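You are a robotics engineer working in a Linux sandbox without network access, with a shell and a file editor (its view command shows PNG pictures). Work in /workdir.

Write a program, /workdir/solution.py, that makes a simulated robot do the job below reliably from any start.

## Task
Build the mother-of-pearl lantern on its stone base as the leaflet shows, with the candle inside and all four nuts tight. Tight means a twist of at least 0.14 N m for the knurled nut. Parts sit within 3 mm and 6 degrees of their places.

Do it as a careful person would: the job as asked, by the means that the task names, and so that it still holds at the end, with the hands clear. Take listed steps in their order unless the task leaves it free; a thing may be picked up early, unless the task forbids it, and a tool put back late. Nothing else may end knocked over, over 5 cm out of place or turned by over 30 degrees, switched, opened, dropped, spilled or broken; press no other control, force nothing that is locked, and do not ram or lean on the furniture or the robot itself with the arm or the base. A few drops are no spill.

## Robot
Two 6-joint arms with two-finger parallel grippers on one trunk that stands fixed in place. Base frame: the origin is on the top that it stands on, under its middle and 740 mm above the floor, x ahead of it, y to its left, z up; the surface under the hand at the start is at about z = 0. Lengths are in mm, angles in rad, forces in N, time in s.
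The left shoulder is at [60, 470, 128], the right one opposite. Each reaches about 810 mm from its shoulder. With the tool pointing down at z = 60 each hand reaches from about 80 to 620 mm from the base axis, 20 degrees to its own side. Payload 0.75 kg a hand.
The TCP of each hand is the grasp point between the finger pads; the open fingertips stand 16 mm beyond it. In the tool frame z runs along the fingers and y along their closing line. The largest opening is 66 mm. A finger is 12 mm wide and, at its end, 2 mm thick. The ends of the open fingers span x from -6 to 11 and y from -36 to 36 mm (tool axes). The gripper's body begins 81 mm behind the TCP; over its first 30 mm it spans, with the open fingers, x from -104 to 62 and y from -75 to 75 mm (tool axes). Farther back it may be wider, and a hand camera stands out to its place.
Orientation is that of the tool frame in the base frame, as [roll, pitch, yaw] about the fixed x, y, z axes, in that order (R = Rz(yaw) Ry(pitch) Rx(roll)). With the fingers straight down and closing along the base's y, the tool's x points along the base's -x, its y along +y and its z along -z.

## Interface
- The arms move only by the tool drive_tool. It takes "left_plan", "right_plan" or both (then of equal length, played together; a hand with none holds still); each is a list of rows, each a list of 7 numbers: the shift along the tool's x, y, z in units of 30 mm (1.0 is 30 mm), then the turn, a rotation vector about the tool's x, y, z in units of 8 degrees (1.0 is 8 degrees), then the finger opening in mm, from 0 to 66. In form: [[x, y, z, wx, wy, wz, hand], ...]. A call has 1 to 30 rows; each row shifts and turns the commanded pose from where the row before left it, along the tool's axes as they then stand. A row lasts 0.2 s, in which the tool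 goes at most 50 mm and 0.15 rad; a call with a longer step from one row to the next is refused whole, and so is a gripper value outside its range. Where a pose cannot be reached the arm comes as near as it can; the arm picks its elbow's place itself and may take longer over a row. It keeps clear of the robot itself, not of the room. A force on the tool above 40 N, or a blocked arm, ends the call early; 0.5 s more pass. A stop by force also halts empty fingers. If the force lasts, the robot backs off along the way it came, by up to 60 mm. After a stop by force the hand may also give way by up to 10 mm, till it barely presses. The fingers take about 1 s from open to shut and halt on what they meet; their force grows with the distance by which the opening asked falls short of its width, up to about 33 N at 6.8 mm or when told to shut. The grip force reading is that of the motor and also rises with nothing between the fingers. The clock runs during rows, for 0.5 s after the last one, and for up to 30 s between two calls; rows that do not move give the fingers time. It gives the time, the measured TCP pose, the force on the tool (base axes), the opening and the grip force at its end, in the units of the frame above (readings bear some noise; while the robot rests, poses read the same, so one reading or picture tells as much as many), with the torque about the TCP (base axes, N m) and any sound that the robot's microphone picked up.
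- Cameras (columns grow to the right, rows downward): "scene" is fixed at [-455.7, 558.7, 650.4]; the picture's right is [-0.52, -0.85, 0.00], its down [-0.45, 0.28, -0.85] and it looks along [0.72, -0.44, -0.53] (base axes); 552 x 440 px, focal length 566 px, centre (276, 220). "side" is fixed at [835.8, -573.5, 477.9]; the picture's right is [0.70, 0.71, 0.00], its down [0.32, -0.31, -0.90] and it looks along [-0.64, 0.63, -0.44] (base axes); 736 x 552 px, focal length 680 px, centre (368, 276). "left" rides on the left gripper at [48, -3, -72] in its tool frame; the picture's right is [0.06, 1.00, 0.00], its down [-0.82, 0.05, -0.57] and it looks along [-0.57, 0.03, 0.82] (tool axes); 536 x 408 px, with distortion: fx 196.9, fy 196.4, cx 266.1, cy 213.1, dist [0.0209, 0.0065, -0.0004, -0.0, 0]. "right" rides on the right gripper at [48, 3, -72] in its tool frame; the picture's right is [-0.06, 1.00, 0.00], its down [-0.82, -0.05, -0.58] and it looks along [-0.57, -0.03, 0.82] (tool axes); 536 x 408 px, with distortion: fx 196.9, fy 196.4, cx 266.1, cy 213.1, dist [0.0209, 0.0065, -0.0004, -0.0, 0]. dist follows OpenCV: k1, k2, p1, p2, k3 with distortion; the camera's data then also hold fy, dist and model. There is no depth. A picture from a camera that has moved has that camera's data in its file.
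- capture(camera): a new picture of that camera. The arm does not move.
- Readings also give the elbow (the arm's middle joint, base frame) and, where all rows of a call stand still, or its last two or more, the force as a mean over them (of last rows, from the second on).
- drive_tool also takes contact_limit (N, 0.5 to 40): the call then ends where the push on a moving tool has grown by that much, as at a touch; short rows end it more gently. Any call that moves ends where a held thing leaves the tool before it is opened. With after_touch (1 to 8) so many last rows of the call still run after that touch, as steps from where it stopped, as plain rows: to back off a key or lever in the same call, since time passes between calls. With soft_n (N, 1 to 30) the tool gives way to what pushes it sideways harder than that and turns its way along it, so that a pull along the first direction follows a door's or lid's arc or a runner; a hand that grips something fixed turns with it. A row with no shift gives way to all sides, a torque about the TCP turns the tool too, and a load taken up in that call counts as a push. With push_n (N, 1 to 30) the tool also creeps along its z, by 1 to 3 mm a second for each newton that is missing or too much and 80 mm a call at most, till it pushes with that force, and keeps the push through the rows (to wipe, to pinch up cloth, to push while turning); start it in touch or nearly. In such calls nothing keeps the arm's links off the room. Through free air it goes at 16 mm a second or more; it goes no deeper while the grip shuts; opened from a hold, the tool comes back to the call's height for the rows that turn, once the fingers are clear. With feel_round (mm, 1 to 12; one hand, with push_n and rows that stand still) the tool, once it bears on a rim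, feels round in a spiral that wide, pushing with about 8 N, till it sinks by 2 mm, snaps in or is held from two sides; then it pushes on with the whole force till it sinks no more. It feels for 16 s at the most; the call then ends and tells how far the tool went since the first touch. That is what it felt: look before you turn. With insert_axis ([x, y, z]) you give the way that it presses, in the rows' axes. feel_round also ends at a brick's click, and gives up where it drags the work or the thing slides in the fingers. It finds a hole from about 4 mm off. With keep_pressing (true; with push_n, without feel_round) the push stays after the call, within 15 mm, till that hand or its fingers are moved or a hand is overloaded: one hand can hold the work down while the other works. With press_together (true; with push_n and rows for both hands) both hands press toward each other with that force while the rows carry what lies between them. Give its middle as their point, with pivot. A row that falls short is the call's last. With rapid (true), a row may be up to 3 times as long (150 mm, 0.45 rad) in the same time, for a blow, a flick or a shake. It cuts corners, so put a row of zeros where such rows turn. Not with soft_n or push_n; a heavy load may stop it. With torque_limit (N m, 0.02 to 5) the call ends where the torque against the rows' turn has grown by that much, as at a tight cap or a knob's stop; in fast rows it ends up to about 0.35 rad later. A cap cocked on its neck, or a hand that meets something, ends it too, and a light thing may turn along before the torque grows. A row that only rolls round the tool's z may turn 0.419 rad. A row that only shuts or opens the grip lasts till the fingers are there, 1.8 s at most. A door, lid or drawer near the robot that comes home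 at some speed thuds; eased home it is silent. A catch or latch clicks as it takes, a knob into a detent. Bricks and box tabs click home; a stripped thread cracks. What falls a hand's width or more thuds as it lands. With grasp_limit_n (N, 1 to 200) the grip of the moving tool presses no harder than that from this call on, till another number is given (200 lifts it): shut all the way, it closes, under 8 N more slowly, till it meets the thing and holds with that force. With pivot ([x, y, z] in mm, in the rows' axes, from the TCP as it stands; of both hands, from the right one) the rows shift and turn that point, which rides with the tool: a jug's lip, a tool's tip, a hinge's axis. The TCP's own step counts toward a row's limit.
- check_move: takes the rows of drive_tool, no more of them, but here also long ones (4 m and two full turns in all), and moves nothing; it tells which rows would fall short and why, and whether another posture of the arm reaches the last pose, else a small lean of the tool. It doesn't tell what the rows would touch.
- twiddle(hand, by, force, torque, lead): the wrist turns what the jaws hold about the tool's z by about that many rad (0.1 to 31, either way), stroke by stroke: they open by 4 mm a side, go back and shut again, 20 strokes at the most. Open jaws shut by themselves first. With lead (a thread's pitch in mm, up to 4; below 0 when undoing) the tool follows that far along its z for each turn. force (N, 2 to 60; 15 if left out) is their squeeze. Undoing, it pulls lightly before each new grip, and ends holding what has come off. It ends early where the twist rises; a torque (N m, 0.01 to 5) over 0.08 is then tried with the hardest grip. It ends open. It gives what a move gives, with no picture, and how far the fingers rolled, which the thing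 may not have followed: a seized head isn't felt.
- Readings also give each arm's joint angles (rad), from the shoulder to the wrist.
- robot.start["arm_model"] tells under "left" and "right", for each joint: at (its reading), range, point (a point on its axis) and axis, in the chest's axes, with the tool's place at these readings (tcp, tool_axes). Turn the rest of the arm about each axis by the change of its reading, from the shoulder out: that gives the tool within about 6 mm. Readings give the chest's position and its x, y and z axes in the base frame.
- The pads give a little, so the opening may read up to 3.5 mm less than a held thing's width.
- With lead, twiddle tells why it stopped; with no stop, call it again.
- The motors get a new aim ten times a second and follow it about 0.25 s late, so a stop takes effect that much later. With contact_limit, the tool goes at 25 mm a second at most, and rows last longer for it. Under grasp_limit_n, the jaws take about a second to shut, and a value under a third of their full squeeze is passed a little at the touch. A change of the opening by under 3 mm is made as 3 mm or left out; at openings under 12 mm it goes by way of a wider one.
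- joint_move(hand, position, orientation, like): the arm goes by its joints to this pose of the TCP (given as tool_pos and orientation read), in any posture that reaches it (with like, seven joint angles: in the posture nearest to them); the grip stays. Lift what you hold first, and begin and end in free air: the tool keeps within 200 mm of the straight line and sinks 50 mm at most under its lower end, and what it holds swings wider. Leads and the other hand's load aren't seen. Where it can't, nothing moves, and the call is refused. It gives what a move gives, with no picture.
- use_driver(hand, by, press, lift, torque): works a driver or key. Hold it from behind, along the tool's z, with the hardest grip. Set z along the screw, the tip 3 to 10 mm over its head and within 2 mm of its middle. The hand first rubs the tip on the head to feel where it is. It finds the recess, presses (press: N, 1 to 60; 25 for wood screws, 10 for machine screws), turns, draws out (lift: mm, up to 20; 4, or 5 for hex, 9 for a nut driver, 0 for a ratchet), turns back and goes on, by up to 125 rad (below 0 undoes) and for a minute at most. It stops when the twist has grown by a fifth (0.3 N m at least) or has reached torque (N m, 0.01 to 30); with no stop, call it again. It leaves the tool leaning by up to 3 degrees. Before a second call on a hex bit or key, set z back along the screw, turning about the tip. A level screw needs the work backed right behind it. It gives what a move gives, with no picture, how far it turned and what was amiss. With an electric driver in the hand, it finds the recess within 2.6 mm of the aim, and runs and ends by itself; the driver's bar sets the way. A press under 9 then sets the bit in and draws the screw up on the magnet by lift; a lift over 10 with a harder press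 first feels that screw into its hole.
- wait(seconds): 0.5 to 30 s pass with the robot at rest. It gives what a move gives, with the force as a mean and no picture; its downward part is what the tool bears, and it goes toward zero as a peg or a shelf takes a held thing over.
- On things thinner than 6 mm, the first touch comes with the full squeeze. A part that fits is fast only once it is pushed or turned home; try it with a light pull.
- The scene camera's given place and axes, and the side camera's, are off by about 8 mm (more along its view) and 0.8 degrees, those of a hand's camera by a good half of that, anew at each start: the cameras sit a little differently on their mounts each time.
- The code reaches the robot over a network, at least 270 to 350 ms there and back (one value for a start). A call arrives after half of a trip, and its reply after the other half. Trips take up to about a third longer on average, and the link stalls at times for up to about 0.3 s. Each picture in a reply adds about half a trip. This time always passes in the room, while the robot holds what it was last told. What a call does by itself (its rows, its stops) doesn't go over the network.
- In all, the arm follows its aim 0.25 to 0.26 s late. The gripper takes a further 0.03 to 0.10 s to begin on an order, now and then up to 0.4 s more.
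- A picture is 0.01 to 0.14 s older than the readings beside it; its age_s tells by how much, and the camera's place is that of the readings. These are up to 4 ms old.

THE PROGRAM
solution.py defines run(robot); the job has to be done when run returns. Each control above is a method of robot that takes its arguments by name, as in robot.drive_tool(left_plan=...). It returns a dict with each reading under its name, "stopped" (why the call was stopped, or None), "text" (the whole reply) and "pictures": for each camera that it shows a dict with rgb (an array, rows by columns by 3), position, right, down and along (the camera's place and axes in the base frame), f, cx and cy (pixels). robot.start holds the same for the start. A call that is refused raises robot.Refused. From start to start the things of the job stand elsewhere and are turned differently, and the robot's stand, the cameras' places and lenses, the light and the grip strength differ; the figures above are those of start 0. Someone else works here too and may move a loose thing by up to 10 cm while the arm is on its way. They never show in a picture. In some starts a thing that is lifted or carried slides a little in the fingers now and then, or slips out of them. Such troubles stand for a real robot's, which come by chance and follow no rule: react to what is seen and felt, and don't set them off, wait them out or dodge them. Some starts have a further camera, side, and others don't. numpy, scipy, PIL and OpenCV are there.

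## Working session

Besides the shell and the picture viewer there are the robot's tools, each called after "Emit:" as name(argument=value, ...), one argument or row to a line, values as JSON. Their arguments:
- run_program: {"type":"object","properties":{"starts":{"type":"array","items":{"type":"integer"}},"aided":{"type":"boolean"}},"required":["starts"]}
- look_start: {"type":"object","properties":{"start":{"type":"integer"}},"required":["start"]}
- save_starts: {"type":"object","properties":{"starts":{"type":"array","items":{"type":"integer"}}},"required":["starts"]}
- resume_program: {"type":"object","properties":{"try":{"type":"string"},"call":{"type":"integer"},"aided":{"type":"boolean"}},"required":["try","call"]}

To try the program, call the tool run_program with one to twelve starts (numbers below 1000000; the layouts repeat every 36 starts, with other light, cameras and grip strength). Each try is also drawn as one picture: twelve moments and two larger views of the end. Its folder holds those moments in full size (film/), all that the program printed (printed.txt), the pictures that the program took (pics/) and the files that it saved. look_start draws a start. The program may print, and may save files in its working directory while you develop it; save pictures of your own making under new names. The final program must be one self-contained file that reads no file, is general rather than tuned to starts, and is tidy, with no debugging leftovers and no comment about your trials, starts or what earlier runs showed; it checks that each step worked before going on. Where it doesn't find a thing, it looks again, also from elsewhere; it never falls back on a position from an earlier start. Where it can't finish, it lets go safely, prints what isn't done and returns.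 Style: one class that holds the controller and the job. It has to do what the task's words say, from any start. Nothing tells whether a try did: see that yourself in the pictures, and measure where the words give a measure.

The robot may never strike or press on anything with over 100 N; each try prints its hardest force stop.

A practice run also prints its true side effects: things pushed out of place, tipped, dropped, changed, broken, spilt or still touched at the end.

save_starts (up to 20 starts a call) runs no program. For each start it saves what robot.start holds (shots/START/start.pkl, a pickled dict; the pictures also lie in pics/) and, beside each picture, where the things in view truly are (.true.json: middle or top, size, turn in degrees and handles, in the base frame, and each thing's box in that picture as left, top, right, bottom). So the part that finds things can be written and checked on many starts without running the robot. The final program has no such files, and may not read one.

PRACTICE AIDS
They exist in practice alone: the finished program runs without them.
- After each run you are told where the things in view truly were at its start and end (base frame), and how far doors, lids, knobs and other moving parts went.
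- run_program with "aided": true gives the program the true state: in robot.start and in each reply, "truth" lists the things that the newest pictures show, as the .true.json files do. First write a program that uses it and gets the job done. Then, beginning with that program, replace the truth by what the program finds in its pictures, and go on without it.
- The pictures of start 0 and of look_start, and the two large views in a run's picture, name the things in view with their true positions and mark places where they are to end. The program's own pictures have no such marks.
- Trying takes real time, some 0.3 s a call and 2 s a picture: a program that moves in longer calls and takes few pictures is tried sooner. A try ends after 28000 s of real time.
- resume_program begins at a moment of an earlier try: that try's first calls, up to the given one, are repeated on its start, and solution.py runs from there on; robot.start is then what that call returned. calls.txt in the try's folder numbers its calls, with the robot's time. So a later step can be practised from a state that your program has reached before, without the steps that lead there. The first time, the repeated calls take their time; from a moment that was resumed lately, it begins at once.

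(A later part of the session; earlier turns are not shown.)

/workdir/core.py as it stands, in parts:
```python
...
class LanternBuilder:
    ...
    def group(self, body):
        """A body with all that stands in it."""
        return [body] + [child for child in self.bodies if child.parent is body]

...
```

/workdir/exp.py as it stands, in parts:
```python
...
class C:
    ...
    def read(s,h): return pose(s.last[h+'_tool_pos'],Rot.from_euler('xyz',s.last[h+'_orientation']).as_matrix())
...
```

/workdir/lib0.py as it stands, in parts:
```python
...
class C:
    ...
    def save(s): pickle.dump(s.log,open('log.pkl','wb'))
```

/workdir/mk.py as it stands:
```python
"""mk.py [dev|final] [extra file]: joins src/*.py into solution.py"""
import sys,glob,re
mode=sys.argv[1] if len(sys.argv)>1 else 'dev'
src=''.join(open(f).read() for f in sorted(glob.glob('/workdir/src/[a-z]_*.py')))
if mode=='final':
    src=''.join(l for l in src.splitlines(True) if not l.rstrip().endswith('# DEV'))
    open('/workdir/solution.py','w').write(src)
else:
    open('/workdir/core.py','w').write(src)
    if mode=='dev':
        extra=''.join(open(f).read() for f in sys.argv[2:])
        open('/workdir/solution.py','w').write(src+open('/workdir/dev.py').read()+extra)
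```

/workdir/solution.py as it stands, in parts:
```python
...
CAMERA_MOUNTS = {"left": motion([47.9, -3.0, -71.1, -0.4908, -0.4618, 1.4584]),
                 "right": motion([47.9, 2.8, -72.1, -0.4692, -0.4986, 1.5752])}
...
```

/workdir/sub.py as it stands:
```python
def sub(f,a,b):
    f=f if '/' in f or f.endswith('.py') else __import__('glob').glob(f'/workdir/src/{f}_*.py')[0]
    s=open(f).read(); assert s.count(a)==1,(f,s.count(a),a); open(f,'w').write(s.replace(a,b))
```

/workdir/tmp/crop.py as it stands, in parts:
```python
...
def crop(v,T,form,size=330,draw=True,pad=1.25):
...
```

```bash
cd /workdir; cat src/e_seeing.py
```

```text
    def all(self, kind):
        return [body for body in self.bodies if body.kind == kind]

    def group(self, body):
        """A body with all that stands in it."""
        return [body] + [child for child in self.bodies if child.parent is body]

    def note_at(self, body, station, pose, spread):
        """Notes a thing as resting at a station: on the table, in a slot or in its seat."""
        body.seat, body.gate, body.rank = station.seat, station.gate, station.rank
        body.slack = body.kind == "nut" and station.seat is not None
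        if body.slack:
            self.locate(body, self.base, self.place_of(station) @ shift(z=THREAD), [0.3, 0.3, 1.5, 0.5, 0.5, 0])
        elif station.parent:
            self.locate(body, station.parent, pose, [0.7, 0.7, spread, 0.5, 0.5, 1])
        else:
            is_round = len(LOOKS[body.kind][1]) == 1 and abs(pose[2, 2]) > 0.99
            self.locate(body, None, pose, [spread, spread, 0, 0, 0, 0 if is_round else spread * (0.7 + station.rank)])

    def lose(self, body):
        body.last = body.last if body.local is None else self.pose(body)
        body.parent, body.local, body.seat, body.slack = None, None, None, False

    def revisit(self, view):
        """Puts the estimate of an arm back to where it took a picture."""
        view.arm.joints, view.arm.opening = view.joints, view.opening
        self.age(view.arm)

    def look(self, arm, dragged=False):
        """Takes a picture with a hand and corrects the estimate by all that is known in it.

        A stroke on a nut may have dragged the lantern over the table.
        """
        picture = self.robot.capture(camera=arm.side)["pictures"][arm.side]
        view = develop(picture, arm.table)
        view.arm, view.opening = arm, arm.opening
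        view.joints = joints_for(arm.side, camera_pose(picture) @ inv(arm.mount))
        self.revisit(view)
        self.learn_leads(arm)
        arm.travelled = []
        self.fit(view, self.fingers(arm))
        if arm.held and arm.held.kind in PLATES:
            self.fit(view, [arm.held])
        elif arm.held:
            self.fit_held(view, arm.held)
        for body in self.known():
            if body is self.base and dragged:
                self.fit_moved(view, body, [1.2, 1.2, 0, 0, 0, 0.6], [6, 6, 0, 0, 0, 3])
            elif body.parent is None:
                self.loosen(body, [0.1, 0.1, 0, 0, 0, 0.03])
                body.group_share = self.fit(view, self.group(body))
        if self.other(arm).held:
            self.fit_held(view, self.other(arm).held)
        self.keep(view)  # DEV
        return view

    def fit_moved(self, view, body, slight, wide, axes=None):
        """Follows a body that has moved by a slight spread or, if the picture clearly says so, by a wide one."""
        before, fits, group = self.belief(), [], self.group(body)
        for spread in (slight, wide):
            self.believe(before)
            self.loosen(body, spread, axes)
            fits.append((self.fit(view, group) or 0, [member.share for member in group], self.belief()))
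        body.group_share, shares, best = fits[1] if fits[1][0] > 1.25 * fits[0][0] else fits[0]
        for member, share in zip(group, shares):
            member.share = share
        self.believe(best)

    def fit_held(self, view, part):
        """Follows a part that may have slid between the fingers, if the picture shows it well enough."""
        before = self.belief()
        self.fit_moved(view, part, [1, 0.1, 1, 0.2, 1.5, 0.2], [5, 0.1, 5, 0.2, 8, 0.2], self.pose(part.parent))
        if part.group_share < LEAST_SHARE:
            self.believe(before)

    def sightings(self, views, body, rank, rest):
        """The places on the table where a thing, resting in a given way, best explains what is left of some pictures.

        An outline tells little of how a post or a thing on its side is turned, so each turn has its list of places.
        """
        found, on_side = [], abs(rest[2, 2]) < 0.99
        members = [(body.form, shift())] + [(child.form, child.local) for child in self.group(body)[1:]]
        turns = np.array(range(0, 360, 30) if on_side else LOOKS[body.kind][1]) * DEG
        if body.last is not None and body.kind not in PARTS:
            turns = step_of(body.last)[5] + np.arange(-40, 41, 20) * DEG
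        sides = self.middle + (TABLE_SIDE + self.middle_doubt) * np.array([-1, 1])
        for view in views:
            self.revisit(view)
            search = Record(members=members, telling=LOOKS[body.kind][0], to_camera=inv(self.camera(view.arm)),
                            sides=sides, corners=np.vstack([carry(slot, form.corners) for form, slot in members]))
            search.evidence, search.free = unexplained(view, self.scene(view, self.in_sight(view)))
            found += [(worth, pose, view) for worth, pose in best_poses(view, search, rest, turns) if worth > 0.25]
            if sum(worth > 0.7 for worth, _, _ in found) > 1:
                break
        found.sort(key=lambda sighting: -sighting[0])
        turns = turns_about_z(12) if on_side else turns_about_z(36)[:9 if body.kind == "post" else 1]
        return [[Record(station=self.station(body, None, pose @ inv(rest) @ turn @ rest, None, rank=rank), view=view)
                 for _, pose, view in found[:2 if len(turns) > 1 else 5]] for turn in turns]

    def hideouts(self, part):
        """The free seats and slots right under a part's last place, and that place, if the part may be stuck there."""
        if part.kind not in PARTS or part.last is None or self.base.local is None:
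            return []
        stations = [station for station in self.free_seats(part, None, leans=(0,)) + self.free_slots(part, None)
                    if norm((self.place_of(station) - part.last)[:2, 3]) < 20]
        if stations and 5 < (part.last - self.place_of(stations[0]))[2, 3] < stations[0].gate - 8:
            parent = stations[0].parent
            stations.append(self.station(part, parent, inv(self.pose(parent)) @ part.last, None, stations[0].gate))
        return stations

    def discover(self, views, body):
        """Finds a thing in some pictures, at that one of its likely places which their edges bear out best.

        A fallen part may lie askew on something else; that is believed only if it fits clearly better.
        """
        now, guesses = [(arm, arm.joints, arm.opening) for arm in self.arms.values()], []
        if views:
            guesses += [[Record(station=station, view=views[0])] for station in self.hideouts(body)]
            for rank, rest in RESTS[body.kind][:1 if body.last is None else None]:
                guesses += self.sightings(views, body, rank, rest)
        before, best = self.belief(), None
        for alike, askew in itertools.product(guesses, range(1 + (body.kind in PARTS and body.last is not None))):
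            for guess in alike:
                self.believe(before)
                self.note_at(body, guess.station, self.place_of(guess.station), 1 if guess.station.parent else 6)
                self.loosen(body, np.array([0, 0, 5, 6, 6, 0]) * (askew and not body.parent))
                shares = []
                for view in [guess.view] + [view for view in views if view is not guess.view]:
                    self.revisit(view)
                    shares.append(self.fit(view, [body] if body.parent else self.group(body)))
                merit = np.median([share for share in shares if share is not None] or [0]) * (1 - 0.25 * askew)
                if merit > 0.3 and (body.parent or (shares[0] or 0) > 0.3):
                    if not best or merit > best.merit:
                        best = Record(merit=merit, station=guess.station, belief=self.belief())
                        self.note("discover", body.name, self.pose(body)[:3, 3].round(), self.pose(body)[:3, 2].round(2), "rank", body.rank, [round(float(s), 2) for s in shares if s])  # DEV
                    break
        if best:
            self.note_at(body, best.station, self.place_of(best.station), 0)
        else:
            body.seat, body.slack = None, False
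        self.believe(best.belief if best else before)
        for arm, joints, opening in now:
            arm.joints, arm.opening = joints, opening
        return bool(best)

    def look_from(self, arm, tool):
        """The view from a pose, as a list that is empty if the hand does not get there."""
        try:
            self.call_on(arm)
            self.travel(arm, tool, None if arm.held else 66)
        except Trouble as trouble:
            print(f"A view is left out: {trouble}.")
            return []
        return [self.look(arm)]

    def survey(self, again=False):
        """Looks over the whole table with both hands, from other poses each time, and finds what is not known."""
        views = []
        for arm in self.arms.values():
            for place in SURVEY:
                place = place + again * self.rng.uniform([-50, 0, 0, -5, -60], [0, 15, 20, 5, 60])
                views += self.look_from(arm, outward_pose(arm.side, *place))
        for body in self.bodies:
            if body.local is None:
                self.discover(views, body)
            if self.middle_doubt and self.base.local is not None:
                self.middle, self.middle_doubt = self.base.local[1, 3], 0.0

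    def vantage(self, arm, point, asides, dips, distances, rate, rooms):
        """The best rated pose from which a hand's camera looks at a point, keeping clear of some (pack, room) pairs."""
        homeward, options = np.arctan2(*(point[:2] - SHOULDERS[arm.side][:2])[::-1]), []
        for aside, dip, distance, roll in itertools.product(asides, dips, distances, range(0, 360, 30)):
            sight = shift(*point) @ spin(2, homeward + aside * DEG) @ spin(1, (90 + dip) * DEG)
            tool = sight @ spin(2, roll * DEG) @ shift(z=-distance) @ spin(1, 18 * DEG) @ shift(*-arm.mount[:3, 3])
            joints = joints_for(arm.side, tool)
            if room_to_limits(joints).min() > 0.15:
                options.append((rate(distance, sight[:3, 2]) + 25 * norm(joints[3:] - arm.joints[3:]), tool, joints))
        hand = self.hand(arm, [66])
        for _, tool, joints in sorted(options, key=lambda option: option[0]):
            if (carry(tool, hand.corners)[:, 2].min() > 45 and self.leeway(arm, joints, hand, 15) >= 15
                    and all(clearance(hand, tool, world, room) >= room for world, room in rooms)):
                return tool
        return None

    def inspect(self, body, distance):
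        """Views of a thing's place from up to three sides, from about some distance."""
        point = carry(body.last if body.local is None else self.pose(body), body.form.centre)
        if body.local is None and not self.hideouts(body):
            point[2] = min(point[2], body.form.radius)
        arm = min(self.arms.values(), key=lambda arm: norm(point[:2] - SHOULDERS[arm.side][:2]))
        rooms, distances, views = [(self.obstacles(), 25)], distance * np.array([1, 1.2, 1.5, 1.9, 2.4]), []
        for aside in (-75, 0, 75):
            tool = self.vantage(arm, point, aside + np.array([-30, 0, 30]), (45, 60, 75), distances,
                                lambda away, sight: 2 * away + 100 * abs(sight[2] + 0.87), rooms)
            views += [] if tool is None else self.look_from(arm, tool)
        return views

    def find_again(self, body):
        """Looks for a lost thing around its last place, and then everywhere; a close look tells how a part rests."""
        if body.last is None or not self.discover(self.inspect(body, 280), body):
            self.survey(again=True)
        if body.local is not None and body.kind in PARTS:
            last, views = body.last, self.inspect(body, 130 + body.form.radius)
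            if views:
                self.lose(body)
                self.discover(views, body)
                body.last = last
        if body.local is None:
            raise Trouble(f"the {body.kind} is not to be seen")
```

```bash
cd /workdir; python - <<'E'
from sub import sub
sub('d','''            kind="arm", side=side, mount=CAMERA_MOUNTS[side], table=table,  # the tones in which its camera shows that
''','''            kind="arm", side=side, mount=CAMERA_MOUNTS[side],
            table=table,  # the tones that the bare table has in its camera
''')
E
python mk.py final; cp solution.py tmp/final_034.py; cp -r src tmp/src_034; awk 'length>120' solution.py | wc -l; wc solution.py; grep -n "DEV\|self.note(\|self.trace\|self.keep\|self.tally\|self.show\|self.describe\|checkpoint\|\.name" solution.py; python - <<'E'
import ast,re,collections
src=open('/workdir/solution.py').read()
t=ast.parse(src)
names=[n.name for n in ast.walk(t) if isinstance(n,(ast.FunctionDef,))]
for n in t.body:
    if isinstance(n,ast.Assign):
        for tg in n.targets:
            names+= [x.id for x in ast.walk(tg) if isinstance(x,ast.Name)]
for n in set(names):
    if len(re.findall(r'\b'+n+r'\b',src))<2: print('unused',n)
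import importlib.util
sp=importlib.util.spec_from_file_location('s','/workdir/solution.py');m=importlib.util.module_from_spec(sp);sp.loader.exec_module(m);print('ok')
E
```

```text
0
 1884 12165 99746 solution.py
unused run
unused __init__
ok
```

Emit:
run_program(
  starts=[239,240,241,242,243,244,245,246,247,248,249,250],
)

```text
start 239: the program ran to its end; ended at 2431 s after 1242 calls; force stops 0; side effects: none; picture: runs/034_start239/film.png
truly, at the start (base frame, mm): candle cup middle [179.0, 377.0, 10.0], turned -43.0 degrees; pillar candle middle [333.0, 473.0, 20.0], turned -42.0 degrees; corner post middle [172.0, 213.0, 64.0], turned -78.0 degrees; corner post middle [183.0, 160.0, 64.0], turned -78.0 degrees; corner post middle [195.0, 107.0, 64.0], turned -78.0 degrees; corner post middle [206.0, 54.0, 64.0], turned -78.0 degrees; carved panel middle [378.0, 305.0, 25.0], turned 6.0 degrees; carved panel middle [383.0, 259.0, 25.0], turned 6.0 degrees; carved panel middle [388.0, 213.0, 25.0], turned 6.0 degrees; carved panel middle [393.0, 168.0, 25.0], turned 6.0 degrees; shell pane middle [374.0, -147.0, 34.0], turned -2.0 degrees; shell pane middle [372.0, -193.0, 34.0], turned -2.0 degrees; shell pane middle [370.0, -239.0, 34.0], turned -2.0 degrees; shell pane middle [368.0, -285.0, 34.0], turned -2.0 degrees; top frame middle [293.0, -468.0, 19.0], turned -94.0 degrees; copper cowl middle [503.0, 445.0, 26.0], turned -41.0 degrees
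truly, at the end (base frame, mm): candle cup middle [320.0, 5.0, 40.0], turned -91.0 degrees; pillar candle middle [319.0, 4.0, 54.0], turned -136.0 degrees; corner post middle [362.0, -42.0, 83.0], turned -95.0 degrees; corner post middle [367.0, 46.0, 83.0], turned -94.0 degrees; corner post middle [273.0, -36.0, 83.0], turned -94.0 degrees; corner post middle [279.0, 52.0, 83.0], turned -3.0 degrees; carved panel middle [324.0, 49.0, 56.0], turned -4.0 degrees; carved panel middle [276.0, 8.0, 56.0], turned -94.0 degrees; carved panel middle [364.0, 2.0, 56.0], turned -94.0 degrees; carved panel middle [318.0, -39.0, 56.0], turned 177.0 degrees; shell pane middle [323.0, 48.0, 105.0], turned -4.0 degrees; shell pane middle [365.0, 2.0, 105.0], turned 87.0 degrees; shell pane middle [318.0, -39.0, 105.0], turned -3.0 degrees; shell pane middle [276.0, 8.0, 105.0], turned 86.0 degrees; top frame middle [320.0, 5.0, 140.0], turned -4.0 degrees; copper cowl middle [321.0, 4.0, 162.0], turned -104.0 degrees
The lantern is built and its nuts are tight.

start 240: the program ran to its end; ended at 2347 s after 1162 calls; force stops 0; side effects: none; picture: runs/034_start240/film.png
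truly, at the start (base frame, mm): candle cup middle [480.0, 296.0, 10.0], turned -68.0 degrees; pillar candle middle [331.0, 516.0, 20.0], turned -89.0 degrees; corner post middle [177.0, 327.0, 64.0], turned -64.0 degrees; corner post middle [200.0, 278.0, 64.0], turned -64.0 degrees; corner post middle [224.0, 229.0, 64.0], turned -64.0 degrees; corner post middle [247.0, 181.0, 64.0], turned -64.0 degrees; carved panel middle [362.0, 294.0, 25.0], turned -3.0 degrees; carved panel middle [360.0, 248.0, 25.0], turned -3.0 degrees; carved panel middle [357.0, 202.0, 25.0], turned -3.0 degrees; carved panel middle [355.0, 156.0, 25.0], turned -3.0 degrees; shell pane middle [381.0, -124.0, 34.0], turned 3.0 degrees; shell pane middle [384.0, -170.0, 34.0], turned 3.0 degrees; shell pane middle [386.0, -216.0, 34.0], turned 3.0 degrees; shell pane middle [388.0, -262.0, 34.0], turned 3.0 degrees; top frame middle [434.0, -437.0, 19.0], turned -88.0 degrees; copper cowl middle [422.0, 421.0, 26.0], turned 27.0 degrees
truly, at the end (base frame, mm): candle cup middle [333.0, 8.0, 40.0], turned -127.0 degrees; pillar candle middle [332.0, 10.0, 54.0], turned -177.0 degrees; corner post middle [379.0, -35.0, 83.0], turned -89.0 degrees; corner post middle [291.0, -37.0, 83.0], turned -88.0 degrees; corner post middle [377.0, 53.0, 83.0], turned -89.0 degrees; corner post middle [288.0, 51.0, 83.0], turned -87.0 degrees; carved panel middle [333.0, 52.0, 56.0], turned 2.0 degrees; carved panel middle [290.0, 7.0, 56.0], turned -88.0 degrees; carved panel middle [377.0, 10.0, 56.0], turned -88.0 degrees; carved panel middle [335.0, -36.0, 56.0], turned -178.0 degrees; shell pane middle [333.0, 52.0, 105.0], turned -178.0 degrees; shell pane middle [378.0, 10.0, 105.0],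 turned 92.0 degrees; shell pane middle [335.0, -36.0, 105.0], turned 1.0 degrees; shell pane middle [290.0, 7.0, 105.0], turned 92.0 degrees; top frame middle [334.0, 8.0, 140.0], turned 2.0 degrees; copper cowl middle [334.0, 8.0, 162.0], turned -14.0 degrees
Setback: the nut slipped out of the fingers.
Setback: the fingers did not get the nut on its rod.
Setback: the cowl has slid in the fingers.
The lantern is built and its nuts are tight.

start 241: the program ran to its end; ended at 2294 s after 1077 calls; force stops 0; side effects: none; picture: runs/034_start241/film.png
truly, at the start (base frame, mm): candle cup middle [321.0, 352.0, 10.0], turned -12.0 degrees; pillar candle middle [188.0, 208.0, 20.0], turned 2.0 degrees; corner post middle [99.0, 107.0, 64.0], turned -60.0 degrees; corner post middle [126.0, 60.0, 64.0], turned -60.0 degrees; corner post middle [153.0, 13.0, 64.0], turned -60.0 degrees; corner post middle [181.0, -33.0, 64.0], turned -60.0 degrees; carved panel middle [287.0, 160.0, 25.0], turned 10.0 degrees; carved panel middle [295.0, 114.0, 25.0], turned 10.0 degrees; carved panel middle [304.0, 69.0, 25.0], turned 10.0 degrees; carved panel middle [312.0, 24.0, 25.0], turned 10.0 degrees; shell pane middle [358.0, -247.0, 34.0], turned 13.0 degrees; shell pane middle [368.0, -292.0, 34.0], turned 13.0 degrees; shell pane middle [378.0, -336.0, 34.0], turned 13.0 degrees; shell pane middle [388.0, -381.0, 34.0], turned 13.0 degrees; top frame middle [282.0, -528.0, 19.0], turned -62.0 degrees; copper cowl middle [160.0, 344.0, 26.0], turned 96.0 degrees
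truly, at the end (base frame, mm): pillar candle middle [329.0, -110.0, 54.0], turned -27.0 degrees; corner post middle [374.0, -153.0, 83.0], turned 180.0 degrees; corner post middle [286.0, -154.0, 83.0], turned -180.0 degrees; corner post middle [285.0, -66.0, 83.0], turned 179.0 degrees; corner post middle [373.0, -66.0, 83.0], turned 1.0 degrees; carved panel middle [329.0, -66.0, 56.0], turned -180.0 degrees; carved panel middle [330.0, -154.0, 56.0], turned -180.0 degrees; carved panel middle [373.0, -109.0, 56.0], turned 91.0 degrees; carved panel middle [285.0, -109.0, 56.0], turned 91.0 degrees; shell pane middle [328.0, -66.0, 105.0], turned 1.0 degrees; shell pane middle [330.0, -154.0, 105.0], turned 0.0 degrees; shell pane middle [373.0, -109.0, 105.0], turned 91.0 degrees; shell pane middle [285.0, -110.0, 105.0], turned 91.0 degrees; top frame middle [330.0, -110.0, 140.0], turned 0.0 degrees; copper cowl middle [331.0, -110.0, 162.0], turned 22.0 degrees; knurled nut middle [373.0, -66.0, 155.0], turned -40.0 degrees
The lantern is built and its nuts are tight.

start 242: the program ran to its end; ended at 2426 s after 1245 calls; force stops 0; side effects: none; picture: runs/034_start242/film.png
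truly, at the start (base frame, mm): candle cup middle [205.0, 328.0, 10.0], turned 111.0 degrees; pillar candle middle [528.0, 214.0, 20.0], turned -82.0 degrees; corner post middle [237.0, 194.0, 64.0], turned -97.0 degrees; corner post middle [230.0, 141.0, 64.0], turned -97.0 degrees; corner post middle [223.0, 87.0, 64.0], turned -97.0 degrees; corner post middle [216.0, 34.0, 64.0], turned -97.0 degrees; carved panel middle [382.0, 164.0, 25.0], turned -9.0 degrees; carved panel middle [375.0, 119.0, 25.0], turned -9.0 degrees; carved panel middle [368.0, 73.0, 25.0], turned -9.0 degrees; carved panel middle [361.0, 28.0, 25.0], turned -9.0 degrees; shell pane middle [421.0, -268.0, 34.0], turned -13.0 degrees; shell pane middle [410.0, -312.0, 34.0], turned -13.0 degrees; shell pane middle [400.0, -357.0, 34.0], turned -13.0 degrees; shell pane middle [389.0, -402.0, 34.0], turned -13.0 degrees; top frame middle [318.0, -536.0, 19.0], turned -95.0 degrees; copper cowl middle [393.0, 297.0, 26.0], turned 106.0 degrees
truly, at the end (base frame, mm): candle cup middle [323.0, -104.0, 40.0], turned 65.0 degrees; pillar candle middle [323.0, -106.0, 54.0], turned -114.0 degrees; corner post middle [369.0, -61.0, 83.0], turned -92.0 degrees; corner post middle [281.0, -58.0, 83.0], turned -92.0 degrees; corner post middle [365.0, -150.0, 83.0], turned 176.0 degrees; corner post middle [278.0, -146.0, 83.0], turned 179.0 degrees; carved panel middle [325.0, -60.0, 56.0], turned -2.0 degrees; carved panel middle [321.0, -148.0, 56.0], turned 178.0 degrees; carved panel middle [279.0, -102.0, 56.0], turned -92.0 degrees; carved panel middle [367.0, -105.0, 56.0], turned 88.0 degrees; shell pane middle [325.0, -60.0, 105.0], turned -2.0 degrees; shell pane middle [322.0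, -147.0, 105.0], turned -2.0 degrees; shell pane middle [368.0, -106.0, 105.0], turned 88.0 degrees; shell pane middle [279.0, -103.0, 105.0], turned 88.0 degrees; top frame middle [324.0, -104.0, 140.0], turned -2.0 degrees; copper cowl middle [325.0, -104.0, 162.0], turned 44.0 degrees
The lantern is built and its nuts are tight.

start 243: the program ran to its end; ended at 2342 s after 1186 calls; force stops 1, the hardest at 40 N; side effects: none; picture: runs/034_start243/film.png
truly, at the start (base frame, mm): candle cup middle [348.0, 396.0, 10.0], turned -27.0 degrees; pillar candle middle [385.0, 475.0, 20.0], turned 13.0 degrees; corner post middle [217.0, 342.0, 64.0], turned -85.0 degrees; corner post middle [221.0, 288.0, 64.0], turned -85.0 degrees; corner post middle [225.0, 234.0, 64.0], turned -85.0 degrees; corner post middle [230.0, 180.0, 64.0], turned -85.0 degrees; carved panel middle [325.0, 266.0, 25.0], turned 22.0 degrees; carved panel middle [342.0, 223.0, 25.0], turned 22.0 degrees; carved panel middle [359.0, 181.0, 25.0], turned 22.0 degrees; carved panel middle [377.0, 138.0, 25.0], turned 22.0 degrees; shell pane middle [401.0, -165.0, 34.0], turned 9.0 degrees; shell pane middle [408.0, -211.0, 34.0], turned 9.0 degrees; shell pane middle [415.0, -256.0, 34.0], turned 9.0 degrees; shell pane middle [422.0, -302.0, 34.0], turned 9.0 degrees; top frame middle [233.0, -381.0, 19.0], turned -86.0 degrees; copper cowl middle [503.0, 304.0, 26.0], turned 42.0 degrees
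truly, at the end (base frame, mm): candle cup middle [324.0, -6.0, 40.0], turned -100.0 degrees; pillar candle middle [324.0, -6.0, 54.0], turned -59.0 degrees; corner post middle [372.0, -48.0, 83.0], turned -87.0 degrees; corner post middle [284.0, -53.0, 83.0], turned -86.0 degrees; corner post middle [366.0, 40.0, 83.0], turned -84.0 degrees; corner post middle [279.0, 34.0, 83.0], turned 4.0 degrees; carved panel middle [323.0, 37.0, 56.0], turned 4.0 degrees; carved panel middle [281.0, -9.0, 56.0], turned -87.0 degrees; carved panel middle [369.0, -3.0, 56.0], turned -86.0 degrees; carved panel middle [328.0, -51.0, 56.0], turned 3.0 degrees; shell pane middle [322.0, 37.0, 105.0], turned 3.0 degrees; shell pane middle [369.0, -4.0, 105.0], turned 93.0 degrees; shell pane middle [328.0, -50.0, 105.0], turned 3.0 degrees; top frame middle [324.0, -7.0, 140.0], turned 3.0 degrees; copper cowl middle [324.0, -8.0, 162.0], turned 0.0 degrees; knurled nut middle [283.0, -53.0, 155.0], turned -138.0 degrees
Setback: the candle is not where it was.
Setback: the nut slipped out of the fingers.
Setback: the nut has slid in the fingers.
Setback: the fingers did not get the nut on its rod.
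The lantern is built and its nuts are tight.

start 244: the program ran to its end; ended at 2557 s after 1197 calls; force stops 0; side effects: none; picture: runs/034_start244/film.png
truly, at the start (base frame, mm): candle cup middle [74.0, 233.0, 10.0], turned 86.0 degrees; pillar candle middle [145.0, 150.0, 20.0], turned -116.0 degrees; corner post middle [219.0, 288.0, 64.0], turned -86.0 degrees; corner post middle [223.0, 235.0, 64.0], turned -86.0 degrees; corner post middle [227.0, 181.0, 64.0], turned -86.0 degrees; corner post middle [231.0, 127.0, 64.0], turned -86.0 degrees; carved panel middle [339.0, 208.0, 25.0], turned 3.0 degrees; carved panel middle [342.0, 162.0, 25.0], turned 3.0 degrees; carved panel middle [344.0, 116.0, 25.0], turned 3.0 degrees; carved panel middle [347.0, 70.0, 25.0], turned 3.0 degrees; shell pane middle [362.0, -218.0, 34.0], turned -14.0 degrees; shell pane middle [351.0, -262.0, 34.0], turned -14.0 degrees; shell pane middle [339.0, -307.0, 34.0], turned -14.0 degrees; shell pane middle [328.0, -351.0, 34.0], turned -14.0 degrees; top frame middle [373.0, -505.0, 19.0], turned -64.0 degrees; copper cowl middle [434.0, 417.0, 26.0], turned -95.0 degrees
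truly, at the end (base frame, mm): candle cup middle [275.0, -56.0, 40.0], turned 83.0 degrees; pillar candle middle [274.0, -57.0, 54.0], turned -88.0 degrees; corner post middle [318.0, -101.0, 83.0], turned 179.0 degrees; corner post middle [230.0, -98.0, 83.0], turned -91.0 degrees; corner post middle [320.0, -13.0, 83.0], turned -91.0 degrees; corner post middle [233.0, -10.0, 83.0], turned -92.0 degrees; carved panel middle [277.0, -12.0, 56.0], turned 178.0 degrees; carved panel middle [231.0, -55.0, 56.0], turned 88.0 degrees; carved panel middle [274.0, -100.0, 56.0], turned -1.0 degrees; carved panel middle [319.0, -57.0, 56.0], turned 88.0 degrees; shell pane middle [277.0, -11.0, 105.0], turned -2.0 degrees; shell pane middle [274.0, -100.0, 105.0], turned -2.0 degrees; shell pane middle [319.0, -57.0, 105.0], turned 88.0 degrees; shell pane middle [232.0, -54.0, 105.0], turned 88.0 degrees; top frame middle [275.0, -56.0, 140.0], turned -2.0 degrees; copper cowl middle [275.0, -56.0, 162.0], turned -142.0 degrees
Setback: the nut is not where it was.
A view is left out: the right arm was stopped: out of reach.
Setback: the post is not where it was.
Setback: the post is not where it was.
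Setback: the post is not where it was.
Setback: the post is not where it was.
The lantern is built and its nuts are tight.

start 245: the program ran to its end; ended at 2251 s after 1061 calls; force stops 0; side effects: none; picture: runs/034_start245/film.png
truly, at the start (base frame, mm): candle cup middle [202.0, 462.0, 10.0], turned 65.0 degrees; pillar candle middle [131.0, 230.0, 20.0], turned 68.0 degrees; corner post middle [269.0, 359.0, 64.0], turned -92.0 degrees; corner post middle [267.0, 305.0, 64.0], turned -92.0 degrees; corner post middle [266.0, 251.0, 64.0], turned -92.0 degrees; corner post middle [264.0, 198.0, 64.0], turned -92.0 degrees; carved panel middle [387.0, 281.0, 25.0], turned 4.0 degrees; carved panel middle [391.0, 236.0, 25.0], turned 4.0 degrees; carved panel middle [394.0, 190.0, 25.0], turned 4.0 degrees; carved panel middle [398.0, 144.0, 25.0], turned 4.0 degrees; shell pane middle [408.0, -155.0, 34.0], turned -7.0 degrees; shell pane middle [402.0, -200.0, 34.0], turned -7.0 degrees; shell pane middle [397.0, -246.0, 34.0], turned -7.0 degrees; shell pane middle [391.0, -292.0, 34.0], turned -7.0 degrees; top frame middle [319.0, -415.0, 19.0], turned -71.0 degrees; copper cowl middle [520.0, 396.0, 26.0], turned 12.0 degrees
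truly, at the end (base frame, mm): candle cup middle [327.0, 1.0, 40.0], turned -9.0 degrees; pillar candle middle [327.0, 1.0, 54.0], turned 55.0 degrees; corner post middle [282.0, 44.0, 83.0], turned -87.0 degrees; corner post middle [284.0, -44.0, 83.0], turned -178.0 degrees; corner post middle [373.0, -42.0, 83.0], turned -178.0 degrees; corner post middle [370.0, 46.0, 83.0], turned 3.0 degrees; carved panel middle [326.0, 45.0, 56.0], turned 2.0 degrees; carved panel middle [283.0, 0.0, 56.0], turned -88.0 degrees; carved panel middle [371.0, 3.0, 56.0], turned -88.0 degrees; carved panel middle [329.0, -43.0, 56.0], turned -179.0 degrees; shell pane middle [326.0, 45.0, 105.0], turned 2.0 degrees; shell pane middle [371.0, 3.0, 105.0], turned 92.0 degrees; shell pane middle [328.0, -43.0, 105.0], turned 1.0 degrees; shell pane middle [283.0, 0.0, 105.0], turned 92.0 degrees; top frame middle [327.0, 1.0, 140.0], turned 2.0 degrees; copper cowl middle [328.0, 0.0, 162.0], turned -31.0 degrees
Setback: the nut is not where it was.
The lantern is built and its nuts are tight.

start 246: the program ran to its end; ended at 2642 s after 1406 calls; force stops 0; side effects: none; picture: runs/034_start246/film.png
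truly, at the start (base frame, mm): candle cup middle [504.0, 355.0, 10.0], turned -73.0 degrees; pillar candle middle [170.0, 37.0, 20.0], turned -100.0 degrees; corner post middle [247.0, 220.0, 64.0], turned -81.0 degrees; corner post middle [256.0, 167.0, 64.0], turned -81.0 degrees; corner post middle [265.0, 113.0, 64.0], turned -81.0 degrees; corner post middle [273.0, 60.0, 64.0], turned -81.0 degrees; carved panel middle [451.0, 223.0, 25.0], turned -2.0 degrees; carved panel middle [449.0, 177.0, 25.0], turned -2.0 degrees; carved panel middle [447.0, 132.0, 25.0], turned -2.0 degrees; carved panel middle [445.0, 86.0, 25.0], turned -2.0 degrees; shell pane middle [383.0, -229.0, 34.0], turned 9.0 degrees; shell pane middle [391.0, -274.0, 34.0], turned 9.0 degrees; shell pane middle [398.0, -320.0, 34.0], turned 9.0 degrees; shell pane middle [406.0, -365.0, 34.0], turned 9.0 degrees; top frame middle [303.0, -504.0, 19.0], turned -75.0 degrees; copper cowl middle [271.0, 437.0, 26.0], turned -52.0 degrees
truly, at the end (base frame, mm): pillar candle middle [326.0, -111.0, 54.0], turned -84.0 degrees; corner post middle [285.0, -154.0, 83.0], turned -179.0 degrees; corner post middle [283.0, -67.0, 83.0], turned -87.0 degrees; corner post middle [371.0, -65.0, 83.0], turned -179.0 degrees; corner post middle [372.0, -153.0, 83.0], turned -179.0 degrees; carved panel middle [327.0, -66.0, 56.0], turned -179.0 degrees; carved panel middle [371.0, -108.0, 56.0], turned -89.0 degrees; carved panel middle [329.0, -154.0, 56.0], turned -179.0 degrees; carved panel middle [284.0, -111.0, 56.0], turned -89.0 degrees; shell pane middle [327.0, -65.0, 105.0], turned 1.0 degrees; shell pane middle [329.0, -153.0, 105.0], turned 1.0 degrees; shell pane middle [372.0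, -109.0, 105.0], turned 91.0 degrees; shell pane middle [284.0, -111.0, 105.0], turned 91.0 degrees; top frame middle [328.0, -110.0, 140.0], turned 1.0 degrees; copper cowl middle [328.0, -109.0, 162.0], turned -141.0 degrees; knurled nut middle [284.0, -155.0, 155.0], turned -35.0 degrees
The lantern is built and its nuts are tight.

start 247: the program ran to its end; ended at 2580 s after 1386 calls; force stops 0; side effects: none; picture: runs/034_start247/film.png
truly, at the start (base frame, mm): candle cup middle [221.0, 371.0, 10.0], turned 142.0 degrees; pillar candle middle [551.0, 226.0, 20.0], turned -12.0 degrees; corner post middle [205.0, 232.0, 64.0], turned -92.0 degrees; corner post middle [203.0, 178.0, 64.0], turned -92.0 degrees; corner post middle [201.0, 125.0, 64.0], turned -92.0 degrees; corner post middle [199.0, 71.0, 64.0], turned -92.0 degrees; carved panel middle [311.0, 267.0, 25.0], turned -6.0 degrees; carved panel middle [306.0, 221.0, 25.0], turned -6.0 degrees; carved panel middle [301.0, 175.0, 25.0], turned -6.0 degrees; carved panel middle [295.0, 130.0, 25.0], turned -6.0 degrees; shell pane middle [315.0, -171.0, 34.0], turned -2.0 degrees; shell pane middle [314.0, -217.0, 34.0], turned -2.0 degrees; shell pane middle [312.0, -263.0, 34.0], turned -2.0 degrees; shell pane middle [311.0, -309.0, 34.0], turned -2.0 degrees; top frame middle [356.0, -424.0, 19.0], turned -92.0 degrees; copper cowl middle [508.0, 377.0, 26.0], turned -156.0 degrees
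truly, at the end (base frame, mm): candle cup middle [273.0, -61.0, 40.0], turned 84.0 degrees; pillar candle middle [272.0, -62.0, 54.0], turned -162.0 degrees; corner post middle [231.0, -104.0, 83.0], turned -89.0 degrees; corner post middle [317.0, -16.0, 83.0], turned -88.0 degrees; corner post middle [229.0, -17.0, 83.0], turned -89.0 degrees; corner post middle [318.0, -104.0, 83.0], turned 180.0 degrees; carved panel middle [273.0, -16.0, 56.0], turned -179.0 degrees; carved panel middle [229.0, -61.0, 56.0], turned 91.0 degrees; carved panel middle [318.0, -59.0, 56.0], turned 91.0 degrees; carved panel middle [274.0, -104.0, 56.0], turned 1.0 degrees; shell pane middle [273.0, -16.0, 105.0], turned 1.0 degrees; shell pane middle [274.0, -104.0, 105.0], turned 0.0 degrees; shell pane middle [318.0, -60.0, 105.0], turned 91.0 degrees; shell pane middle [230.0, -61.0, 105.0], turned 91.0 degrees; top frame middle [274.0, -60.0, 140.0], turned 1.0 degrees; copper cowl middle [274.0, -60.0, 162.0], turned 144.0 degrees
Setback: the nut is not where it was.
Setback: the nut is not where it was left.
The lantern is built and its nuts are tight.

start 248: the program ran to its end; ended at 2246 s after 1163 calls; force stops 0; side effects: none; picture: runs/034_start248/film.png
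truly, at the start (base frame, mm): candle cup middle [603.0, 268.0, 10.0], turned 113.0 degrees; pillar candle middle [153.0, 236.0, 20.0], turned 91.0 degrees; corner post middle [287.0, 334.0, 64.0], turned -104.0 degrees; corner post middle [274.0, 282.0, 64.0], turned -104.0 degrees; corner post middle [261.0, 230.0, 64.0], turned -104.0 degrees; corner post middle [248.0, 177.0, 64.0], turned -104.0 degrees; carved panel middle [392.0, 274.0, 25.0], turned -4.0 degrees; carved panel middle [388.0, 228.0, 25.0], turned -4.0 degrees; carved panel middle [385.0, 182.0, 25.0], turned -4.0 degrees; carved panel middle [381.0, 136.0, 25.0], turned -4.0 degrees; shell pane middle [395.0, -166.0, 34.0], turned -26.0 degrees; shell pane middle [374.0, -207.0, 34.0], turned -26.0 degrees; shell pane middle [354.0, -249.0, 34.0], turned -26.0 degrees; shell pane middle [334.0, -290.0, 34.0], turned -26.0 degrees; top frame middle [415.0, -444.0, 19.0], turned -97.0 degrees; copper cowl middle [249.0, 473.0, 26.0], turned -56.0 degrees
truly, at the end (base frame, mm): candle cup middle [328.0, 4.0, 40.0], turned -102.0 degrees; pillar candle middle [328.0, 5.0, 54.0], turned 72.0 degrees; corner post middle [286.0, 51.0, 83.0], turned 177.0 degrees; corner post middle [281.0, -37.0, 83.0], turned 176.0 degrees; corner post middle [374.0, 46.0, 83.0], turned -95.0 degrees; corner post middle [369.0, -42.0, 83.0], turned -95.0 degrees; carved panel middle [331.0, 49.0, 56.0], turned -3.0 degrees; carved panel middle [284.0, 8.0, 56.0], turned -93.0 degrees; carved panel middle [371.0, 2.0, 56.0], turned -93.0 degrees; carved panel middle [325.0, -39.0, 56.0], turned 176.0 degrees; shell pane middle [330.0, 49.0, 105.0], turned -3.0 degrees; shell pane middle [372.0, 2.0, 105.0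], turned 87.0 degrees; shell pane middle [325.0, -39.0, 105.0], turned -3.0 degrees; shell pane middle [283.0, 7.0, 105.0], turned 87.0 degrees; top frame middle [328.0, 5.0, 140.0], turned -4.0 degrees; copper cowl middle [329.0, 4.0, 162.0], turned -59.0 degrees
The lantern is built and its nuts are tight.

start 249: the program ran to its end; ended at 2523 s after 1295 calls; force stops 0; side effects: none; picture: runs/034_start249/film.png
truly, at the start (base frame, mm): candle cup middle [135.0, 355.0, 10.0], turned -97.0 degrees; pillar candle middle [147.0, 25.0, 20.0], turned -95.0 degrees; corner post middle [246.0, 254.0, 64.0], turned -89.0 degrees; corner post middle [246.0, 200.0, 64.0], turned -89.0 degrees; corner post middle [247.0, 146.0, 64.0], turned -89.0 degrees; corner post middle [248.0, 92.0, 64.0], turned -89.0 degrees; carved panel middle [389.0, 198.0, 25.0], turned -8.0 degrees; carved panel middle [383.0, 152.0, 25.0], turned -8.0 degrees; carved panel middle [377.0, 107.0, 25.0], turned -8.0 degrees; carved panel middle [371.0, 61.0, 25.0], turned -8.0 degrees; shell pane middle [396.0, -270.0, 34.0], turned -6.0 degrees; shell pane middle [391.0, -316.0, 34.0], turned -6.0 degrees; shell pane middle [386.0, -361.0, 34.0], turned -6.0 degrees; shell pane middle [380.0, -407.0, 34.0], turned -6.0 degrees; top frame middle [284.0, -546.0, 19.0], turned -115.0 degrees; copper cowl middle [441.0, 347.0, 26.0], turned 43.0 degrees
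truly, at the end (base frame, mm): candle cup middle [325.0, -105.0, 40.0], turned -103.0 degrees; pillar candle middle [324.0, -105.0, 54.0], turned -81.0 degrees; corner post middle [369.0, -60.0, 83.0], turned 179.0 degrees; corner post middle [280.0, -148.0, 83.0], turned 180.0 degrees; corner post middle [281.0, -61.0, 83.0], turned -88.0 degrees; corner post middle [369.0, -149.0, 83.0], turned 179.0 degrees; carved panel middle [369.0, -104.0, 56.0], turned -90.0 degrees; carved panel middle [325.0, -60.0, 56.0], turned -180.0 degrees; carved panel middle [325.0, -148.0, 56.0], turned 180.0 degrees; carved panel middle [281.0, -104.0, 56.0], turned -90.0 degrees; shell pane middle [325.0, -60.0, 105.0], turned 0.0 degrees; shell pane middle [325.0, -148.0, 105.0], turned 0.0 degrees; shell pane middle [368.0, -105.0, 105.0], turned 90.0 degrees; shell pane middle [280.0, -105.0, 105.0], turned 89.0 degrees; top frame middle [325.0, -104.0, 140.0], turned 0.0 degrees; copper cowl middle [324.0, -105.0, 162.0], turned -37.0 degrees
Setback: the nut is not where it was.
The lantern is built and its nuts are tight.

start 250: the program ran to its end; ended at 2273 s after 1102 calls; force stops 0; side effects: none; picture: runs/034_start250/film.png
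truly, at the start (base frame, mm): candle cup middle [298.0, 160.0, 10.0], turned 172.0 degrees; pillar candle middle [544.0, 232.0, 20.0], turned 22.0 degrees; corner post middle [141.0, 156.0, 64.0], turned -75.0 degrees; corner post middle [155.0, 104.0, 64.0], turned -75.0 degrees; corner post middle [169.0, 52.0, 64.0], turned -75.0 degrees; corner post middle [182.0, -1.0, 64.0], turned -75.0 degrees; carved panel middle [413.0, 166.0, 25.0], turned 5.0 degrees; carved panel middle [417.0, 120.0, 25.0], turned 5.0 degrees; carved panel middle [422.0, 74.0, 25.0], turned 5.0 degrees; carved panel middle [426.0, 29.0, 25.0], turned 5.0 degrees; shell pane middle [432.0, -262.0, 34.0], turned -6.0 degrees; shell pane middle [427.0, -308.0, 34.0], turned -6.0 degrees; shell pane middle [423.0, -354.0, 34.0], turned -6.0 degrees; shell pane middle [418.0, -400.0, 34.0], turned -6.0 degrees; top frame middle [377.0, -566.0, 19.0], turned -99.0 degrees; copper cowl middle [174.0, 319.0, 26.0], turned -135.0 degrees
truly, at the end (base frame, mm): candle cup middle [327.0, -105.0, 40.0], turned -161.0 degrees; pillar candle middle [328.0, -106.0, 54.0], turned 94.0 degrees; corner post middle [373.0, -62.0, 83.0], turned 177.0 degrees; corner post middle [369.0, -151.0, 83.0], turned 176.0 degrees; corner post middle [281.0, -147.0, 83.0], turned 178.0 degrees; corner post middle [285.0, -58.0, 83.0], turned 178.0 degrees; carved panel middle [330.0, -60.0, 56.0], turned -3.0 degrees; carved panel middle [325.0, -148.0, 56.0], turned 178.0 degrees; carved panel middle [283.0, -103.0, 56.0], turned -93.0 degrees; carved panel middle [371.0, -106.0, 56.0], turned -93.0 degrees; shell pane middle [329.0, -60.0, 105.0], turned -3.0 degrees; shell pane middle [325.0, -148.0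, 105.0], turned -3.0 degrees; shell pane middle [371.0, -107.0, 105.0], turned 87.0 degrees; shell pane middle [283.0, -103.0, 105.0], turned 87.0 degrees; top frame middle [328.0, -105.0, 140.0], turned -3.0 degrees; copper cowl middle [328.0, -105.0, 162.0], turned 147.0 degrees
The lantern is built and its nuts are tight.
```

```bash
cd /workdir; ls runs/034_start243 runs/034_start243/film; python - <<'E'
from PIL import Image
import glob
for f in sorted(glob.glob('runs/034_start243/film/*')):
    if f.endswith('png') or f.endswith('jpg'): print(f, Image.open(f).size)
print(Image.open('runs/034_start243/film.png').size)
E
ls runs/034_start243/pics | tail -5; ls runs/034_start243/pics | wc -l
```

```text
runs/034_start243:
calls.txt
film
film.png
pics
printed.txt
solution.py

runs/034_start243/film:
00_0s.png
01_54s.png
02_106s.png
03_218s.png
04_339s.png
05_532s.png
06_744s.png
07_923s.png
08_1141s.png
09_1568s.png
10_1930s.png
11_2342s.png
runs/034_start243/film/00_0s.png (640, 400)
runs/034_start243/film/01_54s.png (640, 400)
runs/034_start243/film/02_106s.png (640, 400)
runs/034_start243/film/03_218s.png (640, 400)
runs/034_start243/film/04_339s.png (640, 400)
runs/034_start243/film/05_532s.png (640, 400)
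runs/034_start243/film/06_744s.png (640, 400)
runs/034_start243/film/07_923s.png (640, 400)
runs/034_start243/film/08_1141s.png (640, 400)
runs/034_start243/film/09_1568s.png (640, 400)
runs/034_start243/film/10_1930s.png (640, 400)
runs/034_start243/film/11_2342s.png (640, 400)
(1280, 1000)
994_right.png
996_right.json
996_right.png
999_right.json
999_right.png
848
```

View /workdir/runs/034_start243/film.png

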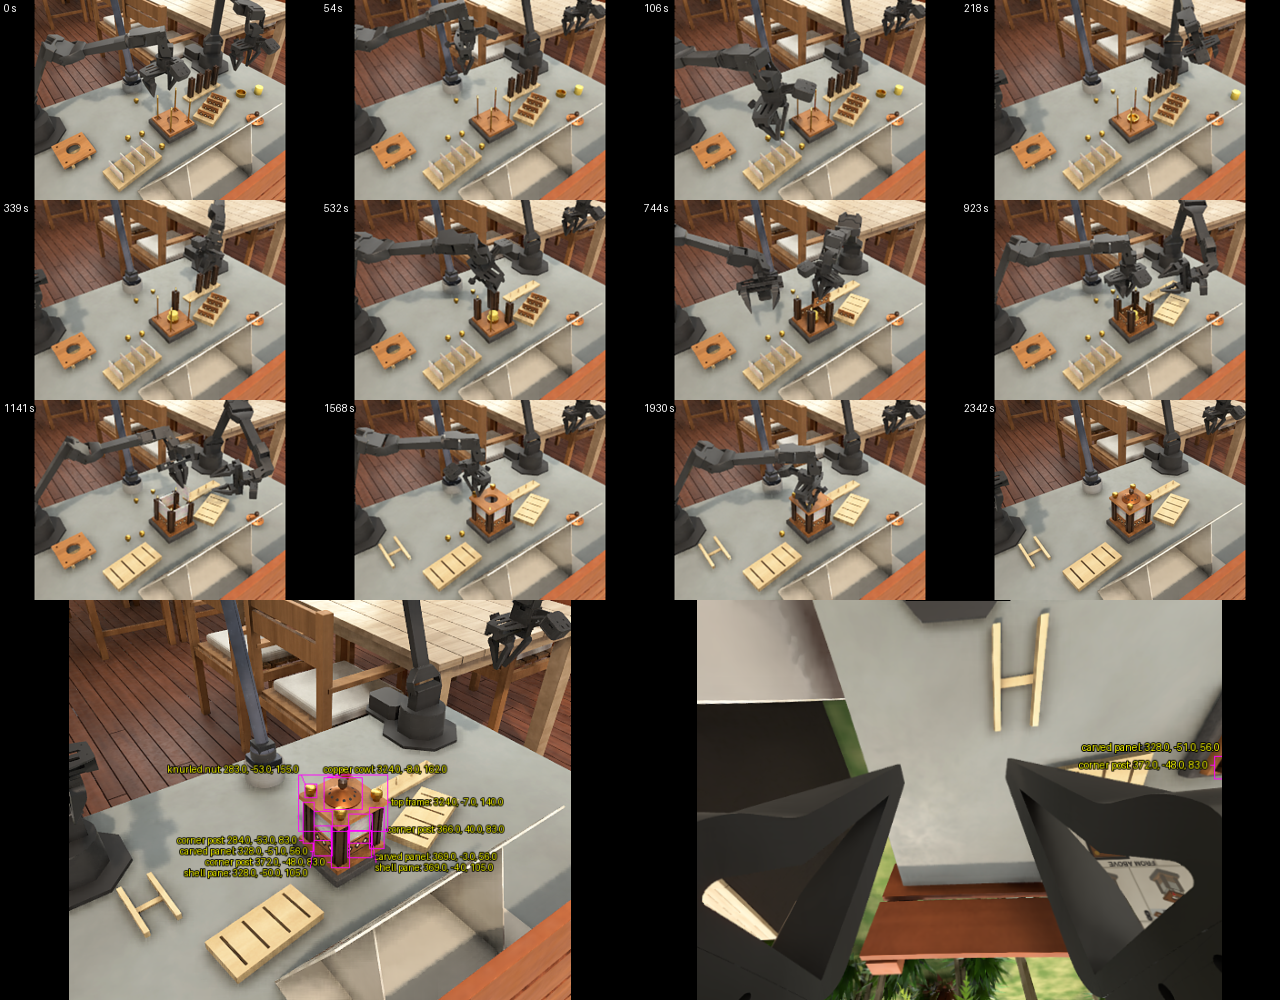

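```bash
cd /workdir; python - <<'E'
from PIL import Image, ImageDraw
import glob,re
W,H=402,306
M=Image.new('RGB',(4*W,3*H))
for k,s in enumerate(range(239,251)):
    fs=sorted(glob.glob(f'runs/034_start{s}/pics/*.png'),key=lambda f:int(re.search(r'/(\d+)_[a-z]+\.png',f).group(1)))
    fs=[f for f in fs if 'left' in f or 'right' in f]
    # last capture
    calls=[l for l in open(f'runs/034_start{s}/calls.txt') if 'capture' in l]
    n=int(re.match(r'\s*(\d+)',calls[-1]).group(1))
    c=[f for f in fs if abs(int(re.search(r'/(\d+)_[a-z]+\.png',f).group(1))-n)<=0]
    im=Image.open(c[-1] if c else fs[-1]).convert('RGB').crop((100,90,436,346)).resize((W,H),Image.LANCZOS)
    ImageDraw.Draw(im).text((4,4),f'{s} {(c or fs)[-1][-14:]}',fill=(255,0,0))
    M.paste(im,((k%4)*W,(k//4)*H))
M.save('tmp/a.jpg',quality=90)
E
tail -5 runs/034_start243/calls.txt | cut -c1-200
```

```text
1182 2332.4 s drive_tool
1183 2332.8 s capture
1184 2334.1 s joint_move
1185 2341.1 s drive_tool
1186 2342.2 s drive_tool
```

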